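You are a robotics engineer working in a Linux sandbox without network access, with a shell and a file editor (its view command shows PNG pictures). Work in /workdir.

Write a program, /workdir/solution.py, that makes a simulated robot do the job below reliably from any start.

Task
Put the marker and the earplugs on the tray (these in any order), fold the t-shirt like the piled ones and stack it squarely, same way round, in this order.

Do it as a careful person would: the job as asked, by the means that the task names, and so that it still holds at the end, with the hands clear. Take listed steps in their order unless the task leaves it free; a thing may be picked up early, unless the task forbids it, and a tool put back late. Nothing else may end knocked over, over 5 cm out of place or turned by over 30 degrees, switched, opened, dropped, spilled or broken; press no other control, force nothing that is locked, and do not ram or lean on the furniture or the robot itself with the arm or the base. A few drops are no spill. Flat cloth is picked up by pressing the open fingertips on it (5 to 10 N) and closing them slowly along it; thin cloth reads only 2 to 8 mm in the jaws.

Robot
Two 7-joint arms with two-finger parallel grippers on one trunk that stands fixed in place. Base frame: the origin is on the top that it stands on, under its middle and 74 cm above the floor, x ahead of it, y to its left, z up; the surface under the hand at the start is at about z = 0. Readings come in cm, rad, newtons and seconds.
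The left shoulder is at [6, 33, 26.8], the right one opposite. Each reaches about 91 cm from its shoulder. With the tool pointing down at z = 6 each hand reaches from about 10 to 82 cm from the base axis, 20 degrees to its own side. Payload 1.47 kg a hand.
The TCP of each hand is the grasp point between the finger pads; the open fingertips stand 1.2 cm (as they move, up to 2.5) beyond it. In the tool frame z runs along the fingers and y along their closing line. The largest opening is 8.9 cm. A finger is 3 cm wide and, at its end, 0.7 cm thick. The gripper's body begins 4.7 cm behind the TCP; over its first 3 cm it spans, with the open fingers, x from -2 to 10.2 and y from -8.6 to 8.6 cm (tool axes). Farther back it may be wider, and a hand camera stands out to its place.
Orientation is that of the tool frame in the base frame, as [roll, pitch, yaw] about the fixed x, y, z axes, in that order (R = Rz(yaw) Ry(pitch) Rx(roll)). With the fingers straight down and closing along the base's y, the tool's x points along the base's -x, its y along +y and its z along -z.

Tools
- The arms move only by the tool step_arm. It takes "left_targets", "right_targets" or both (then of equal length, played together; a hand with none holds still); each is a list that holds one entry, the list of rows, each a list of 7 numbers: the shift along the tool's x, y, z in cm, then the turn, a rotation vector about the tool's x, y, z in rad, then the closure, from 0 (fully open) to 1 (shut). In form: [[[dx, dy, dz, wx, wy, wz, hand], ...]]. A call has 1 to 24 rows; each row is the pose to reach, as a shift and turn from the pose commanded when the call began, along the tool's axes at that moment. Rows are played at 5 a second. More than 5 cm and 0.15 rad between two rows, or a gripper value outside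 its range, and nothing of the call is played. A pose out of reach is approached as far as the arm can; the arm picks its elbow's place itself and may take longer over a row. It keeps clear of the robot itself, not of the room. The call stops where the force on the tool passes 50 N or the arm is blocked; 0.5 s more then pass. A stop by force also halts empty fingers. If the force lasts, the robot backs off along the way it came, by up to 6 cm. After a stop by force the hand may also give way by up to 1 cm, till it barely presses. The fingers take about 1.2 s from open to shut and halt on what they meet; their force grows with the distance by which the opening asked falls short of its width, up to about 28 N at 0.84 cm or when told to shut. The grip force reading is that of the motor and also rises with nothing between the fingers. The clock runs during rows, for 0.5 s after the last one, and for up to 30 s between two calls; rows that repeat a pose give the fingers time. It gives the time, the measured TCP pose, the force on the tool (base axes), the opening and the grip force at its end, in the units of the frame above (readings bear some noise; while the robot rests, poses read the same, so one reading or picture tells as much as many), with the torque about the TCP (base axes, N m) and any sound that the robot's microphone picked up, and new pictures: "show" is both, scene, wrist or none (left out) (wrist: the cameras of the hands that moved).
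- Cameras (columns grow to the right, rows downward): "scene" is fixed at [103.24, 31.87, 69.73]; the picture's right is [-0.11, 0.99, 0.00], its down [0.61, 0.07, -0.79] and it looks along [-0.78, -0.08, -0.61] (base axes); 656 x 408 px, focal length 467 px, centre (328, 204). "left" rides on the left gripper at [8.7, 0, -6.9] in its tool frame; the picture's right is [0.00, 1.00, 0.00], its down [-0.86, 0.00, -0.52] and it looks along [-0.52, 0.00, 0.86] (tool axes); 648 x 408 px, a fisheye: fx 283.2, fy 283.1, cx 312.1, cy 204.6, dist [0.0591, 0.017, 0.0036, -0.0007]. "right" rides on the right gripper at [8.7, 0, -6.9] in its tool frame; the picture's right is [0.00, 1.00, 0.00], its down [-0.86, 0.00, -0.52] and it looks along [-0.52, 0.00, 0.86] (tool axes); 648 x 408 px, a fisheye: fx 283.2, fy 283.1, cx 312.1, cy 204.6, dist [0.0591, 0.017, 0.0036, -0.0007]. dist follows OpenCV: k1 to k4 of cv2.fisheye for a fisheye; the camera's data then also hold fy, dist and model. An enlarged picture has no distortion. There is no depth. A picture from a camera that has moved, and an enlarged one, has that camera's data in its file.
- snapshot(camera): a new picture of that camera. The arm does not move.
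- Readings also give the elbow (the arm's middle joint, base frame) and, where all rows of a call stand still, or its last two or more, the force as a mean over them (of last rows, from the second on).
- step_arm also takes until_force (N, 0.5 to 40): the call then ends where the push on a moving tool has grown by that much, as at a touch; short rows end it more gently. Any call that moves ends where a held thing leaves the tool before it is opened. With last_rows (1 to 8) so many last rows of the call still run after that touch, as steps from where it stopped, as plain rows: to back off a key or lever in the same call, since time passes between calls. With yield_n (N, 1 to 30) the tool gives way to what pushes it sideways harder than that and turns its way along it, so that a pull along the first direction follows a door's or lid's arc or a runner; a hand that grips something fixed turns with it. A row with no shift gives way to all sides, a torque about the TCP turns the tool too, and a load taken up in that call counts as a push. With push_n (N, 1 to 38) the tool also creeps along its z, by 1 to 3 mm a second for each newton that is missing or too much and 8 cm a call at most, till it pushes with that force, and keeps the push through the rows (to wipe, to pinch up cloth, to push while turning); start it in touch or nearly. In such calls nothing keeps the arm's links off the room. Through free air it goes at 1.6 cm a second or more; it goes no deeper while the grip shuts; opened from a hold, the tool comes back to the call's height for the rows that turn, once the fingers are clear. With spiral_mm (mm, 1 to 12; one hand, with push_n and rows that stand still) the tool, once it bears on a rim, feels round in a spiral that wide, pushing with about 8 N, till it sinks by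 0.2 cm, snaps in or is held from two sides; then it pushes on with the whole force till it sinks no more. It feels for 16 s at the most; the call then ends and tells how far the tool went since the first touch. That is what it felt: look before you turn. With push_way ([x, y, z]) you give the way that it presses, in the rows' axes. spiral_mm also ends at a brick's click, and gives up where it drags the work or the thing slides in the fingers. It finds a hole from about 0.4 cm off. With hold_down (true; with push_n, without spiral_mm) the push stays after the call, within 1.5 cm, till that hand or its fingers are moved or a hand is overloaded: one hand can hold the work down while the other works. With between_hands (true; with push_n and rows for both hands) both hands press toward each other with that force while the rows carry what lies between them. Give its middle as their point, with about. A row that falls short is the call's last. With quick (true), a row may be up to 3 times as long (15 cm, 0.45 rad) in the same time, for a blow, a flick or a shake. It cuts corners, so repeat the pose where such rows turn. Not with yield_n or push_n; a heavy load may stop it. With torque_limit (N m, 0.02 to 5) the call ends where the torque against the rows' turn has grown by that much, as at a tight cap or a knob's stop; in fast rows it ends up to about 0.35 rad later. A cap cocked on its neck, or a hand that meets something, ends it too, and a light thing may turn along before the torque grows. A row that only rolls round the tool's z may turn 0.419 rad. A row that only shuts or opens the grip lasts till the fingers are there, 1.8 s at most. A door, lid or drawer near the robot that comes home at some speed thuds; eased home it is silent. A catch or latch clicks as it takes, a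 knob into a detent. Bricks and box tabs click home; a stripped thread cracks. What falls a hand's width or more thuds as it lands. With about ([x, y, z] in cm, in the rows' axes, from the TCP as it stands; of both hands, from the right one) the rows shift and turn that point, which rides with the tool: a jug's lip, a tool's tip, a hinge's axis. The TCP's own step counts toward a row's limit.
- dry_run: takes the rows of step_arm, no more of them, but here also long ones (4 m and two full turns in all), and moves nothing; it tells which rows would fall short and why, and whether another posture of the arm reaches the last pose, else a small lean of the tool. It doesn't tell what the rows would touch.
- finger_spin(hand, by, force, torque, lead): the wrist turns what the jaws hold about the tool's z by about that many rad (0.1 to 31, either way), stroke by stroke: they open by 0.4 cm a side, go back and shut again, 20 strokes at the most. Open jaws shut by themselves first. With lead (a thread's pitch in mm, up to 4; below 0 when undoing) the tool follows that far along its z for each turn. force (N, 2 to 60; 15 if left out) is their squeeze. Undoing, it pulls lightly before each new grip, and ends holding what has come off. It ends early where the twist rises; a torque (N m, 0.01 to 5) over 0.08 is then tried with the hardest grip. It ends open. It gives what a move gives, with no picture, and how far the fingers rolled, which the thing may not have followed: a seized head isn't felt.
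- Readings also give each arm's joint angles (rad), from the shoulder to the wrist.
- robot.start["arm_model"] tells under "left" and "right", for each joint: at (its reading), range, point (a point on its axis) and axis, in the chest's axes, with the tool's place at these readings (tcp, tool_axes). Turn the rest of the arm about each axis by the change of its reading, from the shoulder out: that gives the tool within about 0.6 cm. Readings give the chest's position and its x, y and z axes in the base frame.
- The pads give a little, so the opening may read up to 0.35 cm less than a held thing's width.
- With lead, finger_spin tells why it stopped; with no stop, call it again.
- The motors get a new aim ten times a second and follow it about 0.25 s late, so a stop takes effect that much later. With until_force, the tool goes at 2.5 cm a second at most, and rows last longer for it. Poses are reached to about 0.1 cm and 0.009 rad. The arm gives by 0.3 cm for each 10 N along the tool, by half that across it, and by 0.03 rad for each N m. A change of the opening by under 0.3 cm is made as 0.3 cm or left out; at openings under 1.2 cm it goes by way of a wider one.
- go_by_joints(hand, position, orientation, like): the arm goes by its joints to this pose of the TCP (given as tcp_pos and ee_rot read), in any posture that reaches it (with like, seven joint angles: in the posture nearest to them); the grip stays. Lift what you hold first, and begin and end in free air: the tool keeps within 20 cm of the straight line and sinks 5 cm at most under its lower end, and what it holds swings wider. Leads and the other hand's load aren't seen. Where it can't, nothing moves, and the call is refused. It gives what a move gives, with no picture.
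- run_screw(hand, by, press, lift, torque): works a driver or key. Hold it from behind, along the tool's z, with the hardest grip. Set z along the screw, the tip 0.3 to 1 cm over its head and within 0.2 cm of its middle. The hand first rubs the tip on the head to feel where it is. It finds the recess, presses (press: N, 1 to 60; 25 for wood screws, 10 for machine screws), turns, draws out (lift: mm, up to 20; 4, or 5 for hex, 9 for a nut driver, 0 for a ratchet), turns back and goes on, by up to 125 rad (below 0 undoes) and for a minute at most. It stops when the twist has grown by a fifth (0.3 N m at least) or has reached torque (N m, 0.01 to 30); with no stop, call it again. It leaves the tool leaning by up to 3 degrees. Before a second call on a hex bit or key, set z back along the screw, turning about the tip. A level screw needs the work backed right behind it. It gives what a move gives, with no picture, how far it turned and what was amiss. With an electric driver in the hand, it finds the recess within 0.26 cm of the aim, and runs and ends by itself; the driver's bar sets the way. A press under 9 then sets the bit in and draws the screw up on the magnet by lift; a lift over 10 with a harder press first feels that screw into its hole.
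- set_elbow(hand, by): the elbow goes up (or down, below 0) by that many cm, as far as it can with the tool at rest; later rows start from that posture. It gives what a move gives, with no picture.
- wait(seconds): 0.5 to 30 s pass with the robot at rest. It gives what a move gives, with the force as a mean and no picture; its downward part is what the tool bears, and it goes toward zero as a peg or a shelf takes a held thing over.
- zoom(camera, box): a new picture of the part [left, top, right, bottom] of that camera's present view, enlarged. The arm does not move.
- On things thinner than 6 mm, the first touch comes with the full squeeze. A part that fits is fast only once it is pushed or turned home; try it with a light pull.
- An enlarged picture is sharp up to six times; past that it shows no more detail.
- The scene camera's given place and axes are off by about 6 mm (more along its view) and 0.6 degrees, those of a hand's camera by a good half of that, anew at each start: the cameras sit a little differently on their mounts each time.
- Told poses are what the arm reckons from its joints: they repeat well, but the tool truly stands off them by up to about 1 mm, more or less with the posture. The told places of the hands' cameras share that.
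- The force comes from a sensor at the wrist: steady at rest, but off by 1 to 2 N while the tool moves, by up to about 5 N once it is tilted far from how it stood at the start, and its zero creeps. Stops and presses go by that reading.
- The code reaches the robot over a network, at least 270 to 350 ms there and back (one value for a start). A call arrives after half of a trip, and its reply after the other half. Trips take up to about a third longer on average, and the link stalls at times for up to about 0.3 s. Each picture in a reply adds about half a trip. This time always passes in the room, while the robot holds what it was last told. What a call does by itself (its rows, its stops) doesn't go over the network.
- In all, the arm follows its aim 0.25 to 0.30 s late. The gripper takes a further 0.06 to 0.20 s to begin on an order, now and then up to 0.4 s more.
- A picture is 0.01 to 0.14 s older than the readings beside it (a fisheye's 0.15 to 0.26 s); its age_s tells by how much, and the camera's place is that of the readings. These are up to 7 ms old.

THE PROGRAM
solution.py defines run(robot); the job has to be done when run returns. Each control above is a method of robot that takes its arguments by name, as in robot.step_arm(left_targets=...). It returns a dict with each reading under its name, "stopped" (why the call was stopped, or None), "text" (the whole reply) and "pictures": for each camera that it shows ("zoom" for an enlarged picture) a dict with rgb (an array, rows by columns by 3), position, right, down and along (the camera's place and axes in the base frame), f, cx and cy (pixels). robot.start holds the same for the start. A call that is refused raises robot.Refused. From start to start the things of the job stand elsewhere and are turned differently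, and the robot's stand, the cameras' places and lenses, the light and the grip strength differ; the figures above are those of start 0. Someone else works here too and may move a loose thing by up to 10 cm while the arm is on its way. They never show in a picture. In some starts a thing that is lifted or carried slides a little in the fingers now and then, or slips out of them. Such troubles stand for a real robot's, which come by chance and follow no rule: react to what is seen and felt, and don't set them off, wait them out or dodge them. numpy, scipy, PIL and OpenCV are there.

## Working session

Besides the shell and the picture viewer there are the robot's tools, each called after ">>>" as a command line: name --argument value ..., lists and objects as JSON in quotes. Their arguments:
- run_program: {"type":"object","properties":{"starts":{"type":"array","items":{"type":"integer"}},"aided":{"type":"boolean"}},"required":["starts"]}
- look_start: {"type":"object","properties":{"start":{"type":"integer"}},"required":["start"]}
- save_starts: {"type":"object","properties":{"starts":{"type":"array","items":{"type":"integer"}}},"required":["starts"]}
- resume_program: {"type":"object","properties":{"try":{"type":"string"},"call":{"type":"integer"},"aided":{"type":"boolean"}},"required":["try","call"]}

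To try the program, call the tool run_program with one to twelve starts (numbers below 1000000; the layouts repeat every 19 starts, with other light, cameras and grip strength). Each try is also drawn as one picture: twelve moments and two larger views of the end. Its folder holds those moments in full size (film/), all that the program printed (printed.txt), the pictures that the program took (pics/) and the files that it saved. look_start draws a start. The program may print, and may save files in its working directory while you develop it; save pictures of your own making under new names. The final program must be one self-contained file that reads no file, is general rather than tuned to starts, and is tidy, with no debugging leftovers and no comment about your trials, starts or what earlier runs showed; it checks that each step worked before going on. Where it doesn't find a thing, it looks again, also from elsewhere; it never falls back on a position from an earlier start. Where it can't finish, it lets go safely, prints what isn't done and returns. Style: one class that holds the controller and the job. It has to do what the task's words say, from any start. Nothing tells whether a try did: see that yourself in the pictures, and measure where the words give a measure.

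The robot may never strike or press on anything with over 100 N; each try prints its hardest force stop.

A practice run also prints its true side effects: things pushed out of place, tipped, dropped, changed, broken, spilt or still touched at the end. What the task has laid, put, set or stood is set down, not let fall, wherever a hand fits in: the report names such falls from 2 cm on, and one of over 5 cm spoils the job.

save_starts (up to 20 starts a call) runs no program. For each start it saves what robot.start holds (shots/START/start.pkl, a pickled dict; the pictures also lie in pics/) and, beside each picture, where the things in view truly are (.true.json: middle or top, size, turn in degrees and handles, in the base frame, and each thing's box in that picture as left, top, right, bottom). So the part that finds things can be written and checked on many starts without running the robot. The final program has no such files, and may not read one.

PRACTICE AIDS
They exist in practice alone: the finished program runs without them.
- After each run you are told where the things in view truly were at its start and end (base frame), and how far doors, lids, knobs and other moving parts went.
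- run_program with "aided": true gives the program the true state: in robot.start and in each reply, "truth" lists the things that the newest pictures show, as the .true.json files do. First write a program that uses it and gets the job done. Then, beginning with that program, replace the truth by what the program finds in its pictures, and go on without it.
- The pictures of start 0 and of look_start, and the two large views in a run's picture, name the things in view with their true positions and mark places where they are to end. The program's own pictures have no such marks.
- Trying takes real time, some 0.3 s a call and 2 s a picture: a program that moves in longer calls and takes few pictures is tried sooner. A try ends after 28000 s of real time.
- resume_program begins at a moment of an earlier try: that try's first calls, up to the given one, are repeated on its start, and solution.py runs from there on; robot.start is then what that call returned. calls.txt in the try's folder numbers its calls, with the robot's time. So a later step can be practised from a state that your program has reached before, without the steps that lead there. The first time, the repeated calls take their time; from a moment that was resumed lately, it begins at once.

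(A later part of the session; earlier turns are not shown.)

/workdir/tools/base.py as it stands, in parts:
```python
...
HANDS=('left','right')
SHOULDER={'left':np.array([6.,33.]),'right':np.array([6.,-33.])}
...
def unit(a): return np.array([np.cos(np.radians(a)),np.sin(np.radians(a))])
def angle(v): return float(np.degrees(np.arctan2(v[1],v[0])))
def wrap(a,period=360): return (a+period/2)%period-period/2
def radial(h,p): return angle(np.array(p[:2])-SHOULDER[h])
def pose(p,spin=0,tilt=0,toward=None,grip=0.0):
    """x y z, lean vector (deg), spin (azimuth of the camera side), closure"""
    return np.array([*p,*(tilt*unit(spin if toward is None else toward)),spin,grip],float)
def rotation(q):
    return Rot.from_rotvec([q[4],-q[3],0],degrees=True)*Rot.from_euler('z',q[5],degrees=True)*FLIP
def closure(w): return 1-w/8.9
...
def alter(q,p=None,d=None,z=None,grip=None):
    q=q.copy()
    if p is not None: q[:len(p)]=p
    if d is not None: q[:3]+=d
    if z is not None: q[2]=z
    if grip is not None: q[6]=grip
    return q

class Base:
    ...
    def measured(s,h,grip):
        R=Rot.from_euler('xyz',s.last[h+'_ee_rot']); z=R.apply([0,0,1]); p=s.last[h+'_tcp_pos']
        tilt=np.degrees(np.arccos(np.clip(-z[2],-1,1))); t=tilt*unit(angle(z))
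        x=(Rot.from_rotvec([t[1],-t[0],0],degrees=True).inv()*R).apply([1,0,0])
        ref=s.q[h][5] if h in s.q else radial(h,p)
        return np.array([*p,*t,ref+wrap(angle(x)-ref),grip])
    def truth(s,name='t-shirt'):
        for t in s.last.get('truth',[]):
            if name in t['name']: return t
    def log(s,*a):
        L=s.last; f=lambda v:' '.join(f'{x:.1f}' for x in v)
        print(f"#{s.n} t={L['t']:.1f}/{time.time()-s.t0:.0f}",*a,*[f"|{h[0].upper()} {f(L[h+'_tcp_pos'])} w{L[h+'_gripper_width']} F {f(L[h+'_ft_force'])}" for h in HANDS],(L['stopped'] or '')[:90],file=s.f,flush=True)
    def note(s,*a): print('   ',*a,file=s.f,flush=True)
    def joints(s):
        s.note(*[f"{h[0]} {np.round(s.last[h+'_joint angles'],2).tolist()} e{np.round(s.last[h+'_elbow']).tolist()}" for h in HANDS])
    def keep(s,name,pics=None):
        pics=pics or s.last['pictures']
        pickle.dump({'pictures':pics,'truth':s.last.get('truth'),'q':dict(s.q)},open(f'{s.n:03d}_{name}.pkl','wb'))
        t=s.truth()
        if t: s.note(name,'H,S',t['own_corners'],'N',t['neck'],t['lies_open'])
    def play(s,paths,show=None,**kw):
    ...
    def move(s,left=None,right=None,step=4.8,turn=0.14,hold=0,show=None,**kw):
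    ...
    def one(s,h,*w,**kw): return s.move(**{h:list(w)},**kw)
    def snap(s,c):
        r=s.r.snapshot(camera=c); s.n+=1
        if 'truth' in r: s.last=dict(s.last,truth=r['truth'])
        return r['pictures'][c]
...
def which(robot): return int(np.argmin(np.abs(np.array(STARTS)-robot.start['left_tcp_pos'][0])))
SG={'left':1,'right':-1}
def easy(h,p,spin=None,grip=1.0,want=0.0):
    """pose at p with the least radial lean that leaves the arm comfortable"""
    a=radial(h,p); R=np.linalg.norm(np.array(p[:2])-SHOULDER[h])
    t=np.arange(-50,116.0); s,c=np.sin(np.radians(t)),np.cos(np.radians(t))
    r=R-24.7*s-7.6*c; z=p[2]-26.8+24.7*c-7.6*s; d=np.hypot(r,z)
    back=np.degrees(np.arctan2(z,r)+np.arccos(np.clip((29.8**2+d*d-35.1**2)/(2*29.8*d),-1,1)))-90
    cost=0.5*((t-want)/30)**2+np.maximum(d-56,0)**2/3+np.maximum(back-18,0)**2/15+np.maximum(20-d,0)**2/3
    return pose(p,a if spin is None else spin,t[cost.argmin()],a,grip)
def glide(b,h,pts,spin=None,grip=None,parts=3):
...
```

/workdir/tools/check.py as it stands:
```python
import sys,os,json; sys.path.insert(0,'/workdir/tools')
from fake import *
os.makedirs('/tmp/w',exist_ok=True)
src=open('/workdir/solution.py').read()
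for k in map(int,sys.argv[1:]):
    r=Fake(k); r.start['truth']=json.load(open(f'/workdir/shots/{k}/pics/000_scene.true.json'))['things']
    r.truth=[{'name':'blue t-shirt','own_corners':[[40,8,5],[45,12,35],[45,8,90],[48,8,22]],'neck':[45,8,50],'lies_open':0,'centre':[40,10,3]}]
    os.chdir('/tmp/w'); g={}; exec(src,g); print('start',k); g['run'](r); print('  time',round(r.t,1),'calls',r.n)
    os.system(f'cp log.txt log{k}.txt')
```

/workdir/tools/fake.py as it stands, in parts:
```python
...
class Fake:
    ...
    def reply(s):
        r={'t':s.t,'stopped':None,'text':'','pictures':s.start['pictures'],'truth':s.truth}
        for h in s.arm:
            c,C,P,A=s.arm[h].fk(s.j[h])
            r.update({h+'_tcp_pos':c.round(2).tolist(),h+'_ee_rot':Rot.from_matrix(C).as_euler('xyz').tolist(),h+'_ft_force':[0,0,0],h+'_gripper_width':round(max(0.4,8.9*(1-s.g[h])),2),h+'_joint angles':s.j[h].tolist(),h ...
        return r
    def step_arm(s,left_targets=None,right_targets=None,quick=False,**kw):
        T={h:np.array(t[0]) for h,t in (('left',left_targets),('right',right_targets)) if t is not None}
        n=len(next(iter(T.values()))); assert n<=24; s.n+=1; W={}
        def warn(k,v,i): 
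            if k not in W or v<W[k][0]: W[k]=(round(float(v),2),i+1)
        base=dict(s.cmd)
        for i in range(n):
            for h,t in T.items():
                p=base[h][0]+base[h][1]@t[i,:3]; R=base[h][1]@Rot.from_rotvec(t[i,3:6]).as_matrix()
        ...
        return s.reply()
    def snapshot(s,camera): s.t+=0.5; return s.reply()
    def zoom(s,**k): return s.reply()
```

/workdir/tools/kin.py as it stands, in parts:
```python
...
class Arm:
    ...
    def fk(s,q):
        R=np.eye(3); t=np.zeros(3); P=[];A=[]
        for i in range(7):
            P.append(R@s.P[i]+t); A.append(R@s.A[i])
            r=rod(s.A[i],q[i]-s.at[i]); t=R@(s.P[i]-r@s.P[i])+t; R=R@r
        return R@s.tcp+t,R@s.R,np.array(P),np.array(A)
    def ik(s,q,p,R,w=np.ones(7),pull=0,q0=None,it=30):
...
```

View /workdir/view/a.png

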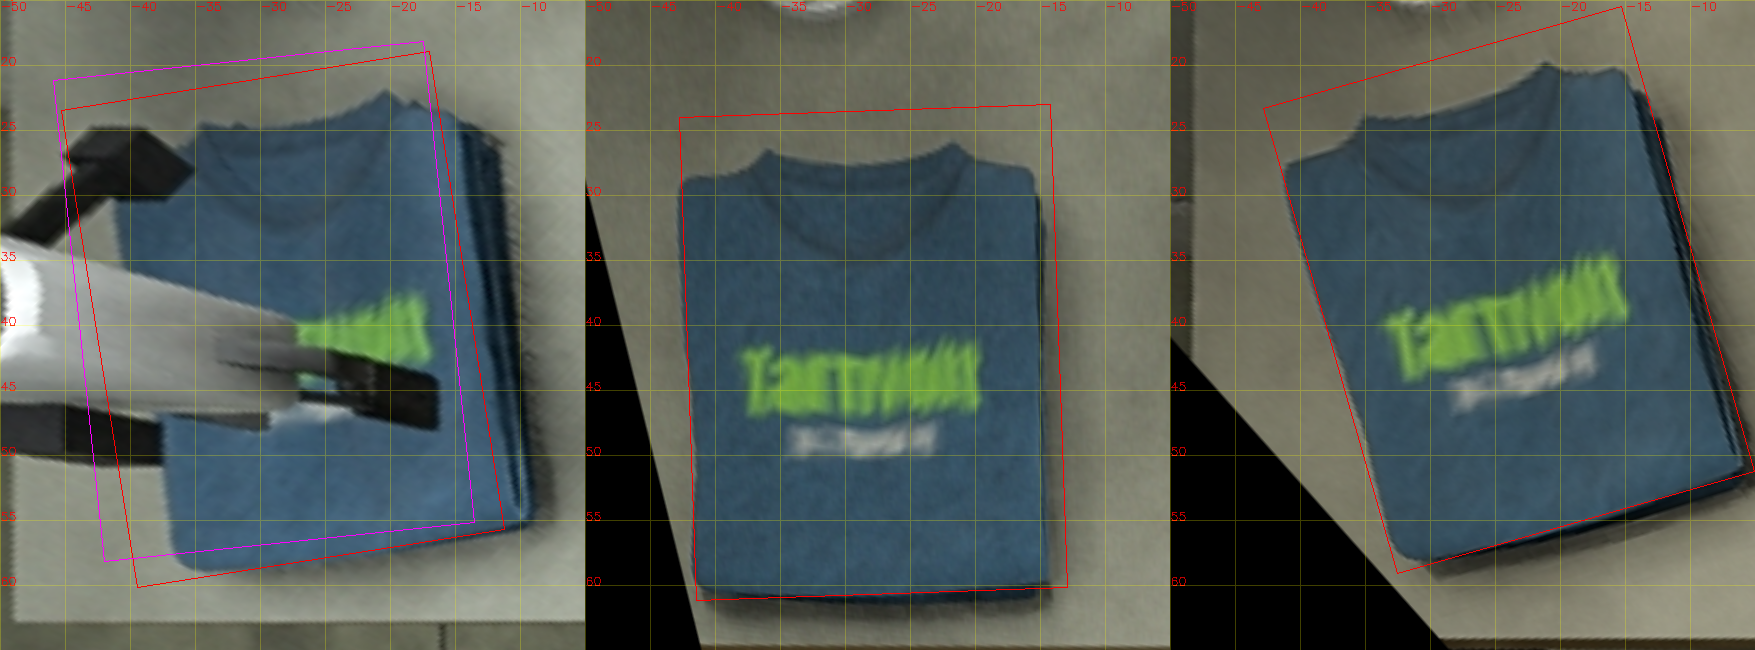

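```bash
cd /workdir; cat > exp.py <<'E'
FAST=dict(step=11,turn=0.4)
MID=dict(step=7,turn=0.3)
SLOW=dict(step=4.5,turn=0.14)
class Lost(Exception): pass
KNOWN={}
def note_truth(b):
    for t in b.last.get('truth',[]):
        if 'folded' in t['name']:
            if t['centre'][2]>2: KNOWN['pile']=t
        else: KNOWN[t['name']]=t
def pretend(b,C,N):
    if hasattr(b.r,'truth') and isinstance(b.r.truth,list):
        b.r.truth=[{'name':'blue t-shirt','own_corners':C,'neck':N,'lies_open':0,'centre':np.mean(C,0).tolist()}]; b.last['truth']=b.r.truth
def stage(b,name):
    b.keep(name); b.log(name); note_truth(b)
    if hasattr(b.r,'arm'): print('   ',b.n,name)
def go(b,left=None,right=None,spin={},grip={},parts=2,**kw):
    ok=b.move(**{h:glide(b,h,p,spin.get(h),grip.get(h),parts) for h,p in (('left',left),('right',right)) if p is not None},**kw)
    if b.last['stopped']:
        b.log('STOP'); b.keep('stop',{'scene':b.snap('scene')}); raise Lost()
    return ok
def aim(h,P,axis,near=None):
    r=radial(h,P) if near is None else near
    return r+wrap(axis+90-r,180)
def pinch(b,pts,w=4.0,push=7,z=4.0,high=15):
    """pts: hand -> (x,y,spin)"""
    Q={h:pose([p[0],p[1],high],p[2],grip=closure(w)) for h,p in pts.items()}
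    b.move(**{h:[q,alter(q,z=z+(p[3] if len(p)>3 else 0))] for (h,q),p in zip(Q.items(),pts.values())},**FAST)
    if push:
        b.play({h:[b.q[h]]*4+[alter(b.q[h],grip=1.0)] for h in Q},push_n=push)
        for h in Q: b.q[h]=b.measured(h,1.0)
    else:
        for h in Q: b.one(h,alter(b.q[h],z=2),until_force=5)
        b.move(**{h:alter(b.q[h],grip=1.0,d=[0,0,0.1]) for h in Q},hold=4)
    b.log('pinched',push,w)
def release(b,hands,w=4.0,up=10):
    b.move(**{h:[alter(b.q[h],grip=closure(w),d=[0,0,0.1])] for h in hands},hold=3)
    b.move(**{h:[alter(b.q[h],d=-up*rotation(b.q[h]).apply([0,0,1]))] for h in hands},**SLOW)
def view(b,name,yl=27,yr=-3,x=37):
    b.move(left=pose([x,yl,41],0,15,grip=b.q['left'][6]),right=pose([x,yr,41],0,15,grip=b.q['right'][6]),show='both',hold=1,**FAST); stage(b,name)
def taut(b,force=2,far=9):
    d=b.q['left'][:3]-b.q['right'][:3]; d[2]=0; d*=far/np.linalg.norm(d)
    b.move(left=alter(b.q['left'],d=d),right=alter(b.q['right'],d=-d),step=1,until_force=force,show='both')
    L=np.linalg.norm(b.q['left'][:3]-b.q['right'][:3]); b.note('taut',round(L,1)); return L
def things(b):
    tr=KNOWN['tray']; a=tr['yaw']; c=np.array(tr['centre'][:2]); n=unit(a+90)
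    if n[1]<0: n=-n
    for name,off,w in (('marker',2.3,4.5),('earplugs',-1.9,6)):
        t=KNOWN[name]; P=t['centre']; q=pose([P[0],P[1],14],aim('left',P,t['yaw']+90),grip=closure(w))
        b.one('left',q,alter(q,z=2.8),**FAST); b.one('left',alter(b.q['left'],grip=1.0)); b.log('got',name)
        D=c+off*n; wd=b.last['left_gripper_width']
        q=pose([*D,12],aim('left',D,a+90),grip=1.0)
        b.one('left',alter(b.q['left'],z=12),q,alter(q,z=4.5),**MID); b.one('left',alter(q,z=3),until_force=3); b.log('set')
        b.one('left',alter(b.q['left'],grip=closure(wd+1.2))); b.one('left',alter(b.q['left'],z=20),**MID)
def run(robot):
    b=Base(robot); note_truth(b)
    try: job(b,which(robot))
    except Lost: pass
def job(b,k):
    route=('G','I')[k%2]; ending=('collar','fold')[k//2%2]; lean=(0,25,25)[k//4%3]; push=(7,7,0)[k//4%3]; W=(4,5,4)[k//4%3]
    b.note(route,ending,lean,push,W)
    T=b.truth(); c=np.array(T['centre']); P=np.array(T['own_corners'][2])
    b.move(left=pose([40,36,41],0,15),right=pose([38,-26,41],0,15),show='both',**FAST); stage(b,'start')
    KNOWN.setdefault('pile',{'centre':[38,-31,3],'yaw':90})
    things(b)
    d=(c-P)[:2]; P=P[:2]+d/np.linalg.norm(d)*0.5
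    pinch(b,{'left':(*P,aim('left',P,angle(d)+90))},push=push,high=22)
    tipp=[40,0,92]
    go(b,left=[[*(b.q['left'][:2]*0.4+np.array(tipp[:2])*0.6),35],tipp],right=[[46,-30,30]]*2,spin={'left':radial('left',tipp),'right':30},hold=3,show='both',**MID); stage(b,'hang')
    pretend(b,[[40,1,14],[45,12,35],[45,8,90],[48,8,22]],[45,8,50])
    C=np.array(b.truth()['own_corners']); i=C[:,2].argmin(); drop=92-C[i,2]
    go(b,left=[[40,-2,drop+1],[45,30,drop-28]],right=[[44,-22,30],[38,-8,34]],spin={'right':0},show='both',**MID); stage(b,'laid')
    T=b.truth(); P=np.array(T['own_corners'][i][:2]); d=np.array(T['centre'][:2])-P; P=P+d/np.linalg.norm(d)*0.5
    pinch(b,{'right':(*P,aim('right',P,angle(d)+90))},push=push,z=4.5)
    def spread(z,half,c=8,x=52):
        go(b,left=[[*b.q['left'][:2],max(25,b.q['left'][2])],[x,c+half,z]],right=[[*b.q['right'][:2],max(25,b.q['right'][2])],[x,c-half,z]],spin={'left':0,'right':0},**MID)
    spread(60,33,6); L=taut(b); stage(b,'taut')
    yl=43; yr=yl-L+3
    go(b,left=[[55,yl,50],[34,yl,28]],right=[[55,yr,50],[34,yr,28]],show='both',**MID); stage(b,'diag')
    go(b,right=[[28,-10,16]],**MID); b.one('right',alter(b.q['right'],grip=closure(4),d=[0,0,0.1]),hold=3)
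    b.one('right',pose([42,-4,34],0,15,grip=closure(4)),show='both',**FAST); stage(b,'free')
    pretend(b,[[30,-10,4],[35,-2,1],[34,42,26],[53,-6,0]],[45,26,0])
    T=b.truth(); P=np.array(T['own_corners'][3][:2]); d=np.array([P[0]-10,P[1]+14])-P
    pinch(b,{'right':(*P,aim('right',P,angle(d)+90))},push=push)
    yc=float(np.clip(KNOWN['tray']['centre'][1]-38,11,15))
    spread(66,31,yc); L=taut(b); stage(b,'T')
    yl,yr=yc+L/2-0.7,yc-L/2+0.7
    both=lambda pts,**kw: go(b,left=[[x,yl,z] for x,z in pts],right=[[x,yr,z] for x,z in pts],**kw)
    def S_lay(near,far,axis,start,dz=(0,0)):
        """hands keep their other coordinate; the held line ends at `start` on `axis`, the packet spans start..start+27"""
        pts=[(start+5,52),(start+17.5,40),(start+30,28),(start+3,5.5),(start+0.3,3.8)]
        out={}
        for h,e in zip(HANDS,dz):
            out[h]=[]
            for j,(t,z) in enumerate(pts):
                p=b.q[h][:3].copy(); p[axis]=t; p[2]=z+e
                q=easy(h,p,b.q[h][5],want=25 if (axis==1 and h=='right' and j in (1,2)) else 0)
                if j>=3: q=pose(p,b.q[h][5],lean,90*axis,1.0)
                out[h].append(q)
        b.move(**{h:out[h][0] for h in HANDS},hold=3,**MID); b.log('S0')
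        b.move(**{h:out[h][1:3] for h in HANDS},show='both',**SLOW); stage(b,'S1')
        b.move(**{h:out[h][3:] for h in HANDS},show='both',**SLOW); stage(b,'S2')
        if b.last['stopped']: raise Lost()
        release(b,HANDS)
    if route=='G':
        both([(70,56),(66,30),(30,14)],**MID)
        go(b,left=[[26,yl-5,11]],right=[[26,yr+5,9]],**SLOW); release(b,HANDS); view(b,'Tlay',yc+15,yc-15)
        pretend(b,[[65.3,yc-22.5,-12],[65.3,yc+22.5,-12],[26,yl-5,1],[26,yr+5,1]],[40,yc,1])
        C=np.array(b.truth()['own_corners']); H=C[:2][np.argsort(-C[:2,1])]
        xm=[h[0]-3.3-(33.3-(-h[2]+3.5)) if h[2]<-2 else h[0]+2-33.3 for h in H]; ym=H[:,1].mean(); b.note('mid',xm,ym)
        pinch(b,{'left':(xm[0],ym+22.3,-90),'right':(xm[1],ym-22.3,90,2)},w=W,push=push)
        yl,yr=yc+21,yc-21
        both([(42,24),(40,52)],**MID); L=taut(b,1.5,5); stage(b,'mid')
        yl,yr=yc+L/2-0.4,yc-L/2+0.4
        both([(25,43),(25,39)],hold=2,**MID)
        both([(55,9)],**SLOW)
        b.move(left=pose([59,yl,3.8],-90,lean,180,1.0),right=pose([59,yr,4.6],90,lean,180,1.0),show='both',**SLOW); stage(b,'halfheld')
        release(b,HANDS); view(b,'half',yc+15,yc-15)
        pretend(b,[[28,yc-22.5,0],[28,yc+22.5,0],[36,yl+8,1],[36,yr-8,1]],[27,yc,1])
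        N=np.array(b.truth()['neck']); xa,xb=N[0]+2.7,57.6
        pinch(b,{'left':(xb,yc-13.5,0),'right':(xa,N[1]-13.5,0)},w=W,push=push,z=4.5)
        y0=-4
        go(b,left=[[xb,y0+3,22],[xb,y0+4,57]],right=[[xa,y0+3,22],[xa,y0+4,57]],show='both',**MID); stage(b,'side')
        S_lay(None,None,1,y0); view(b,'packet',y0+28,y0-2)
        pretend(b,[[28,y0+24,0],[28,y0+2,0],[36,y0+2,1],[36,y0+24,1]],[27,y0+13.5,1])
        N=np.array(b.truth()['neck'])
        if ending=='collar': pinch(b,{'left':(N[0]+3,N[1]+10,0),'right':(N[0]+3,N[1]-10,0)},w=W,push=push,z=6); half=10
        else: pinch(b,{'left':(57,y0+24.5,90),'right':(57,y0+2.5,-90)},w=W,push=push,z=6); half=11
        top=44; drop=30 if ending=='collar' else 33
    else:
        both([(60,56),(29,25)],**MID)
        go(b,left=[[26,yl-7,13]],right=[[26,yr+7,11]],**SLOW); release(b,HANDS); view(b,'Tlay',yc+15,yc-15,42)
        pretend(b,[[57,yc-22.5,0],[57,yc+22.5,0],[26,yl-5,1],[26,yr+5,1]],[40,yc,1])
        C=np.array(b.truth()['own_corners']); H=C[:2][np.argsort(-C[:2,1])]
        pinch(b,{'left':(H[0,0],H[0,1]-0.5,0,H[0,2]),'right':(H[1,0],H[1,1]+0.5,0,H[1,2])},push=push)
        yl,yr=yc+20,yc-20
        both([(52,30),(46,78)],**MID); L=taut(b,1.5,5); stage(b,'hem')
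        yl,yr=yc+L/2-0.4,yc-L/2+0.4
        both([(24,76),(24,71)],hold=3,**MID)
        both([(55,40),(42,25),(59,6)],**SLOW); release(b,HANDS); view(b,'Z',yc+15,yc-15)
        pretend(b,[[58,yc-22.5,0],[58,yc+22.5,0],[36,yl+8,1],[36,yr-8,1]],[26,yc,1])
        T=b.truth(); N=np.array(T['neck']); C=np.array(T['own_corners']); H=C[:2][np.argsort(-C[:2,1])]
        P=H[1]+(H[0]-H[1])*0.2
        pinch(b,{'left':(N[0]+2.5,N[1]-13.5,0),'right':(P[0],P[1],0)},w=W,push=push,z=4.5)
        go(b,left=[[32,8,22],[38,22,45],[42,33,60]],right=[[58,-6,22],[52,-18,45],[42,-23,60]],spin={'left':-90,'right':-90},**MID); L=taut(b,1.5,6); stage(b,'side')
        yl=37; yr=yl-L+0.8; x0=30
        go(b,left=[[x0+5,yl,57]],right=[[x0+5,yr,61]],**MID)
        S_lay(None,None,0,x0,(0,3.5)); view(b,'strip',28,-4)
        pretend(b,[[33,yr,4],[54,yr,4],[33,25,1],[54,25,1]],[x0+13.5,yl+2.5,1])
        N=np.array(b.truth()['neck'])
        if ending=='collar':
            b.move(left=pose([52,34,25],-90,grip=closure(W)),right=pose([32,5,25],-90,grip=closure(W)),**FAST)
            pinch(b,{'left':(N[0]+10,N[1]-3,-90),'right':(N[0]-10,N[1]-3,-90)},w=W,push=push,z=5.5); half=10; top=76
        else:
            b.move(left=pose([54,20,25],0,grip=closure(W)),right=pose([33,-8,25],0,grip=closure(W)),**FAST)
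            pinch(b,{'left':(x0+24.5,N[1]-33,0),'right':(x0+2.5,N[1]-33,0)},w=W,push=push,z=5.5); half=11; top=46; drop=35
    # carry
    pl=KNOWN['pile']; pc=np.array(pl['centre'][:2]); psi=90+wrap(pl['yaw']-90,180); v=unit(psi-90); b.note('pile',pc,psi)
    m=(b.q['left'][:2]+b.q['right'][:2])/2; a0=angle(b.q['left'][:2]-b.q['right'][:2]); s0={h:b.q[h][5]-a0 for h in HANDS}
    def pair(P,z,a,tilt=None):
        out={}
        for h in HANDS:
            p=[*(P+SG[h]*half*unit(a)),z]
            out[h]=easy(h,p,s0[h]+a)
        return out
    def carry(*steps,**kw):
        Q=[pair(*s) for s in steps]; b.move(**{h:[q[h] for q in Q] for h in HANDS},**kw)
        if b.last['stopped']: b.log('STOP'); b.keep('stop',{'scene':b.snap('scene')}); raise Lost()
    mid=np.array([44,4.0])
    carry((m*0.7+mid*0.3,top*0.4,a0),(m*0.3+mid*0.7,top*0.8,a0*0.6+36),(mid,top,90),hold=3,show='both',**MID); stage(b,'carry')
    if route=='I' and ending=='collar':
        carry((pc-3*v+[0,10],top,psi),(pc-13*v,72,psi),hold=3,**MID)
        carry((pc-13*v,69,psi),(pc+4*v,52,psi),(pc+21*v,36,psi),show='both',**SLOW); stage(b,'P1')
        carry((pc+6*v,22,psi),(pc-8*v,9.5,psi),(pc-10.2*v,7.8,psi),show='both',**SLOW)
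    elif ending=='collar':
        carry((pc+10*v+[0,10],top,psi),(pc+21*v,drop+10,psi),hold=3,**MID)
        carry((pc+21*v,drop+6,psi),(pc+6*v,22,psi),(pc-8*v,10,psi),(pc-10.2*v,8.2,psi),show='both',**SLOW)
    else:
        carry((pc-3*v+[0,10],top,psi),(pc-16*v,drop+9,psi),hold=3,**MID)
        carry((pc-16*v,drop+5,psi),(pc+0*v,24,psi),(pc+14*v,10,psi),(pc+16.5*v,8.2,psi),show='both',**SLOW)
    stage(b,'onpile'); release(b,HANDS)
    b.move(left=pose([44,2,36],0,15,grip=closure(4)),right=pose([pc[0]-1,pc[1],41],0,15,grip=closure(4)),show='both',hold=1,**FAST); stage(b,'end')
E
cat tools/base.py exp.py > solution.py; sed -i 's/def step_arm(s,left_targets=None/def step_arm(s,left_targets=None/' tools/fake.py; python3 - <<'E'
s=open('/workdir/tools/check.py').read()
s=s.replace("r=Fake(k); r.start['truth']=json.load(open(f'/workdir/shots/{k}/pics/000_scene.true.json'))['things']","r=Fake(k); r.start['truth']=sum([json.load(open(f'/workdir/shots/{k}/pics/000_{c}.true.json'))['things'] for c in ('scene','left','right')],[])")
open('/workdir/tools/check.py','w').write(s)
E
python3 tools/check.py 0 1 2 3
```

```text
start 0
    1 start
    16 hang
    17 laid
    21 taut
    22 diag
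    25 free
    29 T
  !! call 33 {'left wall': (-10.55, 3), 'right wall': (-9.39, 3)}
  !! call 34 {'left wall': (-12.55, 1)}
    34 Tlay
    38 mid
    41 halfheld
    44 half
    47 side
    49 S1
    50 S2
    53 packet
    56 carry
    58 onpile
    61 end
  time 127.0 calls 61
start 1
    1 start
    16 hang
    17 laid
    21 taut
    22 diag
    25 free
    29 T
  !! call 33 {'right wall': (-9.17, 3)}
  !! call 34 {'left wall': (-9.22, 1)}
    34 Tlay
    38 hem
  !! call 43 {'left wall': (-9.37, 5)}
    43 Z
  !! call 44 {'left wall': (-9.46, 1)}
    47 side
    50 S1
  !! call 51 {'left lim4': (0.14, 9)}
    51 S2
  !! call 52 {'left lim4': (0.14, 4)}
  !! call 53 {'right wall': (-11.32, 3), 'left wall': (-9.9, 3)}
  !! call 54 {'left wall': (-12.18, 2), 'right wall': (-11.56, 1)}
    54 strip
  !! call 56 {'right lim7': (0.08, 3), 'arms': (-4.43, 4), 'right short': (-2.85, 4)}
  !! call 57 {'right short': (-2.01, 1), 'arms': (-2.47, 5)}
  !! call 58 {'arms': (-5.29, 2)}
    58 carry
    60 P1
  !! call 61 {'shelf': (-45.93, 9)}
    61 onpile
  !! call 62 {'shelf': (-45.54, 1)}
  !! call 63 {'shelf': (-46.55, 3)}
  !! call 64 {'shelf': (-47.84, 2)}
    64 end
  time 136.2 calls 64
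start 2
    1 start
  !! call 14 {'left wall': (-11.83, 4)}
    16 hang
    17 laid
    21 taut
    22 diag
    25 free
    29 T
  !! call 34 {'left wall': (-10.11, 2)}
    34 Tlay
    38 mid
    41 halfheld
  !! call 44 {'left wall': (-9.98, 4)}
    44 half
    47 side
    49 S1
    50 S2
  !! call 53 {'left wall': (-9.76, 4)}
    53 packet
    56 carry
    58 onpile
  !! call 61 {'right wall': (-9.62, 6)}
    61 end
  time 125.4 calls 61
start 3
    1 start
    16 hang
    17 laid
    21 taut
    22 diag
    25 free
    29 T
    34 Tlay
    38 hem
  !! call 43 {'left wall': (-9.9, 5)}
    43 Z
  !! call 44 {'left wall': (-10.61, 1)}
    47 side
    50 S1
  !! call 51 {'left lim4': (0.13, 9)}
    51 S2
  !! call 52 {'left lim4': (0.13, 4)}
  !! call 53 {'left lim4': (0.15, 1), 'right wall': (-11.26, 3), 'left wall': (-9.17, 3)}
  !! call 54 {'left wall': (-11.88, 2), 'right wall': (-11.95, 1)}
    54 strip
    58 carry
  !! call 59 {'left lim7': (0.04, 7)}
  !! call 60 {'left lim7': (0.02, 1)}
    60 onpile
  !! call 63 {'right wall': (-9.91, 5)}
    63 end
  time 131.6 calls 63
```

```bash
cd /workdir; python3 - <<'E'
s=open('exp.py').read()
s=s.replace("""    b.move(**{h:[alter(b.q[h],d=-up*rotation(b.q[h]).apply([0,0,1]))] for h in hands},**SLOW)""",
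"""    out={}
    for h in hands:
        q=b.q[h]; p=q[:3]-5*rotation(q).apply([0,0,1]); p2=p+[0,0,6]; r=radial(h,p); R=np.linalg.norm(p[:2]-SHOULDER[h]); p2[:2]+=unit(r)*np.clip(34-R,0,12)
        out[h]=[alter(q,p=p),easy(h,p2,q[5],q[6])]
    b.move(**out,**MID)""")
s=s.replace("def view(b,name,yl=27,yr=-3,x=37):","def view(b,name,yl=27,yr=-3,x=41):").replace("[x,yl,41],0,15","[x,yl,41],0,10").replace("[x,yr,41],0,15","[x,yr,41],0,10")
s=s.replace("if j>=3: q=pose(p,b.q[h][5],lean,90*axis,1.0)","if j>=3: q=pose(p,b.q[h][5],lean*axis,90*axis,1.0)")
s=s.replace("yl=37; yr=yl-L+0.8; x0=30","yl=24 if ending=='collar' else 36; yr=yl-L+0.8; x0=31")
s=s.replace("""def pinch(b,pts,w=4.0,push=7,z=4.0,high=15):""","""def pinch(b,pts,w=4.0,push=7,z=4.0,high=15,lean={}):""")
s=s.replace("Q={h:pose([p[0],p[1],high],p[2],grip=closure(w))","Q={h:pose([p[0],p[1],high],p[2],*lean.get(h,(0,0)),grip=closure(w))")
s=s.replace("""            b.move(left=pose([52,34,25],-90,grip=closure(W)),right=pose([32,5,25],-90,grip=closure(W)),**FAST)
            pinch(b,{'left':(N[0]+10,N[1]-3,-90),'right':(N[0]-10,N[1]-3,-90)},w=W,push=push,z=5.5)""","""            b.move(left=pose([54,30,25],-90,grip=closure(W)),right=pose([35,0,25],-90,20,90,grip=closure(W)),**FAST)
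            pinch(b,{'left':(N[0]+10,N[1]-3,-90),'right':(N[0]-10,N[1]-3,-90)},w=W,push=push,z=5.5,lean={'right':(25,90),'left':(10,-90)})""")
s=s.replace("out[h]=easy(h,p,s0[h]+a)","out[h]=easy(h,p,np.clip(s0[h]+a,radial(h,p)-152,radial(h,p)+152))")
s=s.replace("carry((m*0.7+mid*0.3,top*0.4,a0),(m*0.3+mid*0.7,top*0.8,a0*0.6+36),(mid,top,90)","carry((m*0.3+mid*0.7,top*0.4,a0*0.7+27),(mid,top*0.8,a0*0.3+63),(mid,top,90)")
s=s.replace("'left':(57,y0+24.5,90),'right'","'left':(57,y0+24.5,-90),'right'")
s=s.replace("go(b,left=[[26,yl-5,11]],right=[[26,yr+5,9]],**SLOW)","b.move(left=pose([27,yl-6,11],0,25,180,1),right=pose([27,yr+5,9],0,20,200,1),**SLOW)")
s=s.replace("go(b,left=[[26,yl-7,13]],right=[[26,yr+7,11]],**SLOW)","b.move(left=pose([27,yl-7,13],0,25,180,1),right=pose([27,yr+7,11],0,20,200,1),**SLOW)")
s=s.replace("right=pose([pc[0]-1,pc[1],41],0,15","right=pose([pc[0]+3,pc[1],41],0,8")
s=s.replace("""b.one('left',alter(b.q['left'],z=20),**MID)""","""b.one('left',alter(b.q['left'],z=18),**MID)""")
s=s.replace("push=push,high=22)","push=push,high=19)")
open('exp.py','w').write(s)
E
cat tools/base.py exp.py > solution.py; python3 tools/check.py 0 1 2 3 4 5 6 7 8 9 10 11 | grep -v "^    [0-9]"
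```

```text
start 0
  !! call 45 {'arms': (2.64, 4)}
  !! call 49 {'arms': (2.7, 8)}
  time 127.0 calls 61
start 1
  time 136.0 calls 64
start 2
  !! call 14 {'left wall': (-11.04, 4)}
  time 125.2 calls 61
start 3
  time 130.8 calls 63
start 4
  !! call 14 {'left wall': (-13.08, 4)}
  time 125.5 calls 61
start 5
  time 136.8 calls 64
start 6
  time 126.4 calls 61
start 7
  !! call 56 {'arms': (1.89, 2)}
  !! call 57 {'arms': (2.95, 5)}
  time 132.8 calls 63
start 8
  !! call 14 {'left wall': (-11.86, 4)}
  time 135.7 calls 70
start 9
  !! call 14 {'left wall': (-16.75, 5)}
  !! call 17 {'left wall': (-11.65, 2)}
  !! call 49 {'left wall': (-12.58, 4), 'left pole': (0.04, 4)}
  !! call 50 {'left wall': (-12.11, 1), 'left pole': (0.65, 1)}
  !! call 52 {'left wall': (-12.12, 1), 'left pole': (0.7, 5)}
  !! call 53 {'left wall': (-12.03, 1), 'left pole': (0.74, 1)}
  !! call 70 {'left pole': (-3.96, 11)}
  !! call 71 {'left pole': (-3.94, 4)}
  !! call 72 {'left pole': (-3.05, 1)}
  !! call 73 {'left pole': (0.78, 1)}
  time 146.9 calls 73
start 10
  !! call 14 {'left pole': (-1.26, 7)}
  !! call 15 {'left pole': (-1.3, 1)}
  !! call 16 {'left pole': (-1.3, 5)}
  !! call 17 {'left pole': (-0.47, 1)}
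  !! call 50 {'arms': (-3.91, 4)}
  !! call 51 {'arms': (-4.6, 1)}
  !! call 52 {'arms': (-3.16, 1)}
  !! call 53 {'arms': (-3.18, 1)}
  !! call 54 {'arms': (-3.95, 2)}
  !! call 55 {'arms': (2.73, 1)}
  !! call 56 {'arms': (-5.26, 8)}
  !! call 57 {'arms': (-4.3, 1)}
  !! call 59 {'arms': (-0.67, 3)}
  !! call 60 {'arms': (2.39, 1)}
  !! call 66 {'left pole': (1.91, 10)}
  !! call 67 {'left pole': (1.04, 1)}
  time 136.7 calls 70
start 11
  !! call 14 {'left wall': (-11.88, 3)}
  time 141.4 calls 72
```

```bash
cd /workdir; cat tools/kin.py | head -60
```

```text
import numpy as np, pickle
from scipy.spatial.transform import Rotation as Rot
def rod(a,t):
    K=np.array([[0,-a[2],a[1]],[a[2],0,-a[0]],[-a[1],a[0],0]]); return np.eye(3)+np.sin(t)*K+(1-np.cos(t))*K@K
class Arm:
    def __init__(s,m):
        s.at=np.array(m['at']); s.rng=np.array(m['range']); s.P=np.array(m['point'])+[0,0,26.8]
        s.A=np.array(m['axis']); s.A/=np.linalg.norm(s.A,axis=1)[:,None]
        s.tcp=np.array(m['tcp'])+[0,0,26.8]; s.R=Rot.from_matrix(np.array(m['tool_axes']).T).as_matrix()
    def fk(s,q):
        R=np.eye(3); t=np.zeros(3); P=[];A=[]
        for i in range(7):
            P.append(R@s.P[i]+t); A.append(R@s.A[i])
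            r=rod(s.A[i],q[i]-s.at[i]); t=R@(s.P[i]-r@s.P[i])+t; R=R@r
        return R@s.tcp+t,R@s.R,np.array(P),np.array(A)
    def ik(s,q,p,R,w=np.ones(7),pull=0,q0=None,it=30):
        q=q.copy()
        for _ in range(it):
            c,C,P,A=s.fk(q)
            e=np.r_[(p-c)/100,Rot.from_matrix(R@C.T).as_rotvec()*0.3]
            if np.linalg.norm(e)<2e-4: break
            J=np.vstack([np.cross(A,c-P).T/100,A.T*0.3])
            ww=w.copy()
            for _ in range(3):
                dq=ww*(J.T@np.linalg.solve((J*ww)@J.T+1e-4*np.eye(6),e))
                hit=((q+dq<s.rng[:,0])|(q+dq>s.rng[:,1]))&(ww>0)
                if not hit.any(): break
                ww[hit]=0
            q=np.clip(q+dq*min(1,0.2/max(1e-9,np.abs(dq).max())),s.rng[:,0],s.rng[:,1])
        return q,np.linalg.norm(e)*100
```

```bash
cd /workdir; python3 - <<'E'
s=open('tools/fake.py').read()
s=s.replace("    def snapshot(","""    def set_elbow(s,hand,by):
        a=s.arm[hand]; q=s.j[hand]; z0=a.fk(q)[2][3][2]; s.n+=1
        for _ in range(120):
            c,C,P,A=a.fk(q); J=np.vstack([np.cross(A,c-P).T/100,A.T*0.3]); n=np.linalg.svd(J)[2][-1]*0.03
            if a.fk(q+n)[2][3][2]<a.fk(q-n)[2][3][2]: n=-n
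            q2,e=a.ik(q+n,*s.cmd[hand])
            if e>0.1 or a.fk(q2)[2][3][2]<=P[3][2] or P[3][2]-z0>by: break
            q=q2
        s.j[hand]=q; s.t+=2
        return s.reply()
    def snapshot(""")
open('tools/fake.py','w').write(s)
s=open('exp.py').read()
s=s.replace("def view(b,","""def swivel(b,h):
    q=b.q[h]; w=q[:3]-24.7*rotation(q).apply([0,0,1]); n=unit(radial(h,w)+90)
    return float((np.array(b.last[h+'_elbow'][:2])-SHOULDER[h])@n)
def upright(b,hands=HANDS,limit=9):
    for h in hands:
        o=swivel(b,h)
        if abs(o)>limit:
            keep=b.last; r=b.r.set_elbow(hand=h,by=15); b.n+=1; b.last=dict(keep,**{k:v for k,v in r.items() if k not in ('pictures','truth')}); b.log('elbow',h,round(o),round(swivel(b,h)))
def view(b,""")
s=s.replace("show='both',hold=1,**FAST); stage(b,name)","show='both',hold=1,**FAST); stage(b,name); upright(b)")
s=s.replace("    things(b)\n","    things(b); b.one('left',pose([42,18,30],aim('left',P,angle(c-P)+90),grip=closure(4)),**FAST); upright(b,limit=6)\n")
open('exp.py','w').write(s)
E
cat tools/base.py exp.py > solution.py; python3 tools/check.py 0 1 2 3 4 5 6 7 8 9 10 11 | grep -v "^    [0-9]"; grep -h elbow /tmp/w/log{0,1,9,10}.txt | cut -c1-50
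```

```text
start 0
  time 128.5 calls 62
start 1
  time 137.5 calls 65
start 2
  time 126.5 calls 62
start 3
  time 132.2 calls 64
start 4
  !! call 15 {'left wall': (-14.14, 3)}
  !! call 17 {'left wall': (-10.0, 2)}
  time 128.7 calls 63
start 5
  time 138.3 calls 65
start 6
  !! call 48 {'left lim1': (0.0, 1)}
  !! call 49 {'left lim1': (0.0, 1)}
  !! call 50 {'left lim1': (0.0, 2)}
  !! call 53 {'left lim1': (0.0, 7), 'left short': (-6.05, 9)}
  !! call 54 {'left short': (-6.05, 1), 'left lim1': (0.0, 1)}
  !! call 55 {'left short': (-7.73, 1), 'left lim1': (0.0, 1)}
  !! call 56 {'left lim1': (0.13, 1)}
  time 133.9 calls 65
start 7
  !! call 57 {'arms': (1.84, 2)}
  !! call 58 {'arms': (2.89, 1)}
  time 134.2 calls 64
start 8
  !! call 63 {'left wall': (-9.01, 2)}
  time 139.1 calls 72
start 9
  time 150.3 calls 75
start 10
  !! call 14 {'left pole': (0.61, 5)}
  !! call 53 {'left lim1': (0.0, 1)}
  !! call 54 {'left lim1': (0.0, 1)}
  !! call 56 {'left lim1': (0.0, 1)}
  !! call 57 {'left lim1': (0.02, 1)}
  !! call 60 {'left lim1': (0.01, 7), 'left short': (-6.37, 9)}
  !! call 61 {'left short': (-6.37, 1), 'left lim1': (0.01, 1)}
  !! call 62 {'left short': (-7.98, 1), 'left lim1': (0.01, 1)}
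  !! call 63 {'left lim1': (0.11, 1)}
  time 146.0 calls 75
start 11
  !! call 50 {'left wall': (-9.03, 2)}
  time 142.9 calls 73
#15 t=26.3/0 elbow left -9 0 |L 42.0 18.0 30.0 w4.
#15 t=26.7/0 elbow left -24 0 |L 42.0 18.0 30.0 w4
#52 t=101.9/1 elbow left -20 -3 |L 41.0 28.0 41.0 
#64 t=124.2/2 elbow left 20 0 |L 43.9 19.3 43.3 w4
#65 t=126.2/2 elbow right 9 0 |L 43.9 19.3 43.3 w4
```

```bash
cd /workdir; sed -i "s/    if hasattr(b.r,'arm'): print('   ',b.n,name)/    b.joints()/" exp.py; cat tools/base.py exp.py > solution.py; python3 tools/check.py 4 6 >/dev/null; grep -A1 "^#" /tmp/w/log6.txt | grep -v "^--" | cut -c1-150 | grep -B1 "^    l " | grep -v "^--"| awk '/^#/{printf "%s %s ",$1,$3;next}{print}'; python3 -c "
import pickle;print(pickle.load(open('/workdir/shots/0/start.pkl','rb'))['arm_model']['left']['range'])"; grep -h "^    l \[" runs/005_start*/log.txt | head
```

```text
#1 start     l [-0.27, -0.65, 0.1, 2.16, 0.11, 1.37, -0.19] e[-7.0, 29.0, 53.0] r [0.25, -0.68, 0.01, 2.18, -0.06, 1.39, 0.26] e[-8.0, -37.0, 53.0]
#18 hang     l [0.81, -0.25, -0.03, 1.41, -0.04, 0.09, 0.03] e[5.0, 35.0, 56.0] r [0.31, -0.27, -0.21, 2.11, -0.06, 1.3, -0.4] e[4.0, -35.0, 56.0]
#19 laid     l [0.68, -0.23, -0.47, 1.47, -0.12, 1.81, -0.59] e[6.0, 36.0, 56.0] r [0.44, -0.25, 0.19, 1.98, 0.05, 1.41, 0.62] e[4.0, -33.0, 56.0]
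#23 taut     l [0.52, -0.27, -0.67, 1.39, -0.14, 1.37, -0.2] e[4.0, 38.0, 56.0] r [0.26, -0.28, -0.28, 1.46, 0.02, 1.37, -0.04] e[3.0, -35.0, 56.0]
#24 diag     l [0.41, -0.6, -0.59, 2.31, -0.28, 1.51, -0.03] e[-5.0, 41.0, 53.0] r [0.19, -0.52, -0.29, 2.33, -0.12, 1.51, -0.03] e[-4.0, -36.0, 55.0]
#27 free     l [0.41, -0.6, -0.59, 2.31, -0.28, 1.51, -0.03] e[-5.0, 41.0, 53.0] r [0.37, -0.23, 0.35, 2.01, -0.1, 1.15, 0.75] e[4.0, -32.0, 56.0]
#31 T     l [0.56, -0.3, -0.77, 1.34, -0.22, 1.19, -0.29] e[4.0, 39.0, 56.0] r [0.06, -0.33, 0.01, 1.49, 0.23, 1.18, 0.08] e[1.0, -33.0, 56.0]
#36 Tlay     l [0.47, -0.56, -0.25, 2.06, -0.18, 1.46, 0.25] e[-3.0, 39.0, 54.0] r [0.23, -0.08, 0.56, 1.63, -0.08, 1.46, 0.79] e[7.0, -30.0, 56.0]
#40 mid     l [0.91, -0.42, -0.73, 1.43, -0.31, 1.98, -1.48] e[4.0, 42.0, 55.0] r [0.16, -0.3, 0.28, 1.55, 0.14, 1.64, -1.1] e[2.0, -32.0, 56.0]
#43 halfheld     l [2.52, -0.97, -2.39, 1.37, -0.59, 1.5, -1.35] e[29.0, 45.0, 40.0] r [0.15, 0.96, 0.32, 1.15, -0.1, 1.47, -1.15] e[32.0, -27.0, 40.0]
#46 half     l [1.99, 0.86, -2.46, 2.02, 0.6, 1.67, -0.51] e[1.0, 14.0, 49.0] r [0.39, -0.07, 0.4, 1.63, -0.1, 1.46, 0.8] e[8.0, -30.0, 56.0]
#50 side     l [2.22, 0.05, -1.7, 1.44, 0.08, 0.88, 0.52] e[10.0, 29.0, 56.0] r [0.41, -0.32, 0.36, 1.44, 0.18, 1.64, 0.82] e[1.0, -33.0, 56.0]
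#52 S1     l [2.23, -0.35, -1.92, 1.7, -0.34, 1.33, 0.37] e[17.0, 39.0, 54.0] r [0.59, 0.29, 0.67, 1.75, -0.27, 0.73, 1.36] e[14.0, -23.0, 54.0]
#53 S2     l [3.05, -1.36, -1.73, 1.41, -1.48, 1.74, 1.27] e[35.0, 30.0, 32.0] r [0.24, 0.06, 0.67, 2.69, 1.34, 0.23, -0.39] e[11.0, -28.0, 56.0]
#56 packet     l [2.12, -0.93, -0.84, 1.72, -0.89, 2.0, 0.97] e[21.0, 49.0, 47.0] r [-0.18, -0.3, 0.74, 1.78, 0.11, 1.44, 0.54] e[2.0, -29.0, 56.0]
#60 carry     l [0.53, -0.13, -0.08, 1.57, -0.01, 1.7, -1.12] e[7.0, 33.0, 57.0] r [-0.29, -0.03, 0.87, 1.46, 0.03, 1.67, 2.15] e[10.0, -30.0, 56.0]
#62 onpile     l [0.6, 0.63, 0.19, 1.6, -0.14, 0.92, -0.45] e[23.0, 20.0, 47.0] r [-0.29, 0.33, 0.36, 2.09, -0.17, 0.74, 1.47] e[20.0, -35.0, 53.0]
#65 end     l [0.66, -0.12, 0.1, 1.86, -0.18, 1.22, 0.8] e[7.0, 32.0, 57.0] r [-0.15, -0.52, 0.3, 2.01, 0.13, 1.49, 0.12] e[-4.0, -30.0, 55.0]
[[-3.05433, 3.05433], [-2.02458, 2.05949], [-3.05433, 3.05433], [-0.05236, 3.15905], [-3.05433, 3.05433], [-1.65806, 3.10669], [-3.05433, 3.05433]]
```

```bash
cd /workdir; python3 - <<'E'
s=open('tools/fake.py').read()
s=s.replace("    def snapshot(","""    def go_by_joints(s,hand,position,orientation,like):
        R=Rot.from_euler('xyz',orientation).as_matrix(); s.cmd[hand]=(np.array(position),R); s.n+=1
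        s.j[hand],e=s.arm[hand].ik(np.array(like),*s.cmd[hand],it=100); s.t+=3; assert e<0.3
        return s.reply()
    def snapshot(""")
open('tools/fake.py','w').write(s)
s=open('exp.py').read()
a=s.index("def upright("); e=s.index("def view(")
s=s[:a]+"""def upright(b,hands=HANDS,limit=0.55):
    for h in hands:
        j=b.last[h+'_joint angles']; q=b.q[h]
        if abs(j[2])>limit or abs(j[4])>limit:
            r=radial(h,q); like=[-SG[h]*np.radians(r),-0.3,0,1.8,0,1.4,SG[h]*np.radians(q[5]-r)]
            keep=b.last
            try: r=b.r.go_by_joints(hand=h,position=q[:3].tolist(),orientation=rotation(q).as_euler('xyz').tolist(),like=[float(v) for v in like])
            except b.r.Refused as e: b.note('refused',e); continue
            b.n+=1; b.last=dict(keep,**{k:v for k,v in r.items() if k not in ('pictures','truth')}); b.log('posture',h); b.joints()
"""+s[e:]
s=s.replace("upright(b,limit=6)","upright(b,limit=0.4)")
open('exp.py','w').write(s)
E
cat tools/base.py exp.py > solution.py; python3 tools/check.py 0 1 2 3 4 5 6 7 8 9 10 11 | grep -v "^    [0-9]"; grep -h -A1 posture /tmp/w/log{6,10}.txt | cut -c1-150
```

```text
start 0
  time 131.5 calls 63
start 1
  !! call 62 {'shelf': (-44.9, 4)}
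  !! call 63 {'shelf': (-48.19, 8)}
  !! call 64 {'shelf': (-47.75, 4)}
  !! call 65 {'shelf': (-48.38, 1)}
  !! call 66 {'shelf': (-48.39, 1)}
  time 140.5 calls 66
start 2
  time 126.5 calls 62
start 3
  !! call 59 {'arms': (0.16, 2)}
  !! call 60 {'arms': (0.82, 5)}
  !! call 61 {'arms': (2.2, 1)}
  !! call 62 {'shelf': (-48.24, 7)}
  !! call 63 {'shelf': (-50.19, 6)}
  time 138.2 calls 66
start 4
  time 132.7 calls 64
start 5
  !! call 62 {'shelf': (-44.72, 3)}
  !! call 65 {'arms': (1.91, 3)}
  time 141.3 calls 66
start 6
  time 136.9 calls 65
start 7
  !! call 58 {'arms': (1.84, 2)}
  !! call 59 {'arms': (2.89, 5)}
  !! call 61 {'shelf': (-45.93, 10)}
  !! call 62 {'shelf': (-46.8, 3)}
  time 137.2 calls 65
start 8
  !! call 63 {'left wall': (-9.01, 2)}
  time 140.1 calls 72
start 9
  !! call 71 {'shelf': (-44.07, 4)}
  !! call 72 {'shelf': (-45.21, 4)}
  !! call 73 {'shelf': (-47.14, 8)}
  !! call 74 {'shelf': (-46.49, 4)}
  !! call 75 {'right wall': (-9.21, 1), 'shelf': (-47.23, 2)}
  !! call 76 {'shelf': (-47.15, 1)}
  time 154.3 calls 76
start 10
  !! call 14 {'left pole': (0.61, 5)}
  time 147.0 calls 74
start 11
  !! call 51 {'left wall': (-9.03, 2)}
  !! call 70 {'shelf': (-47.87, 7)}
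  !! call 71 {'shelf': (-49.71, 6)}
  time 145.9 calls 74
#15 t=27.1/0 posture left |L 42.0 18.0 30.0 w4.0 F 0.0 0.0 0.0 |R 38.0 -26.0 41.0 w8.9 F 0.0 0.0 0.0 
    l [0.39, -0.3, -0.0, 2.14, -0.0, 1.3, 1.29] e[3.0, 34.0, 56.0] r [0.25, -0.68, 0.01, 2.18, -0.06, 1.39, 0.26] e[-8.0, -37.0, 53.0]
--
#37 t=77.8/1 posture right |L 41.0 30.0 41.0 w4.0 F 0.0 0.0 0.0 |R 41.0 -0.0 41.0 w4.0 F 0.0 0.0 0.0 
    l [0.47, -0.56, -0.25, 2.06, -0.17, 1.46, 0.25] e[-3.0, 39.0, 54.0] r [0.76, -0.06, 0.06, 1.63, -0.12, 1.46, 0.82] e[8.0, -30.0, 56.0]
--
#48 t=101.1/1 posture left |L 41.0 30.0 41.0 w4.0 F 0.0 0.0 0.0 |R 41.0 -0.0 41.0 w4.0 F 0.0 0.0 0.0 
    l [0.09, -0.54, 0.01, 2.06, -0.01, 1.44, 0.09] e[-4.0, 34.0, 55.0] r [0.97, -0.07, -0.14, 1.63, -0.14, 1.46, 0.83] e[8.0, -31.0, 56.0]
--
#15 t=27.7/0 posture left |L 42.0 18.0 30.0 w4.0 F 0.0 0.0 0.0 |R 38.1 -26.0 41.0 w8.9 F 0.0 0.0 0.0 
    l [0.39, -0.3, 0.0, 2.14, 0.0, 1.3, 1.29] e[3.0, 34.0, 56.0] r [0.18, -0.68, 0.05, 2.18, -0.02, 1.38, 0.22] e[-8.0, -35.0, 53.0]
--
#40 t=81.5/1 posture right |L 41.0 28.0 41.0 w4.0 F 0.0 0.0 0.0 |R 41.0 -2.0 41.0 w4.0 F 0.0 0.0 0.0 
    l [0.46, -0.54, -0.2, 2.05, -0.15, 1.46, 0.28] e[-3.0, 39.0, 55.0] r [0.72, -0.11, 0.06, 1.68, -0.12, 1.45, 0.79] e[7.0, -32.0, 57.0]
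--
#53 t=106.9/1 posture left |L 41.0 28.0 41.0 w4.0 F 0.0 0.0 0.0 |R 41.0 -2.0 41.0 w4.0 F 0.0 0.0 0.0 
    l [0.14, -0.53, 0.01, 2.06, -0.02, 1.44, 0.15] e[-4.0, 34.0, 55.0] r [0.96, -0.12, -0.16, 1.68, -0.14, 1.45, 0.81] e[8.0, -32.0, 57.0]
```

```bash
cd /workdir; cat tools/base.py exp.py > solution.py; cat >> solution.py <<'E'
def job(b,k):
    b.move(left=pose([40,36,41],0,15),right=pose([38,-26,41],0,15),**FAST); b.joints()
    pinch(b,{'left':(57,38,0),'right':(57,10,-60)}); print(b.last['text'])
    release(b,HANDS); b.log('rel'); b.joints()
    view(b,'v'); upright(b,limit=0.01); b.log('x')
    print(open('log.txt').read())
E
```

```text
(no output)
```

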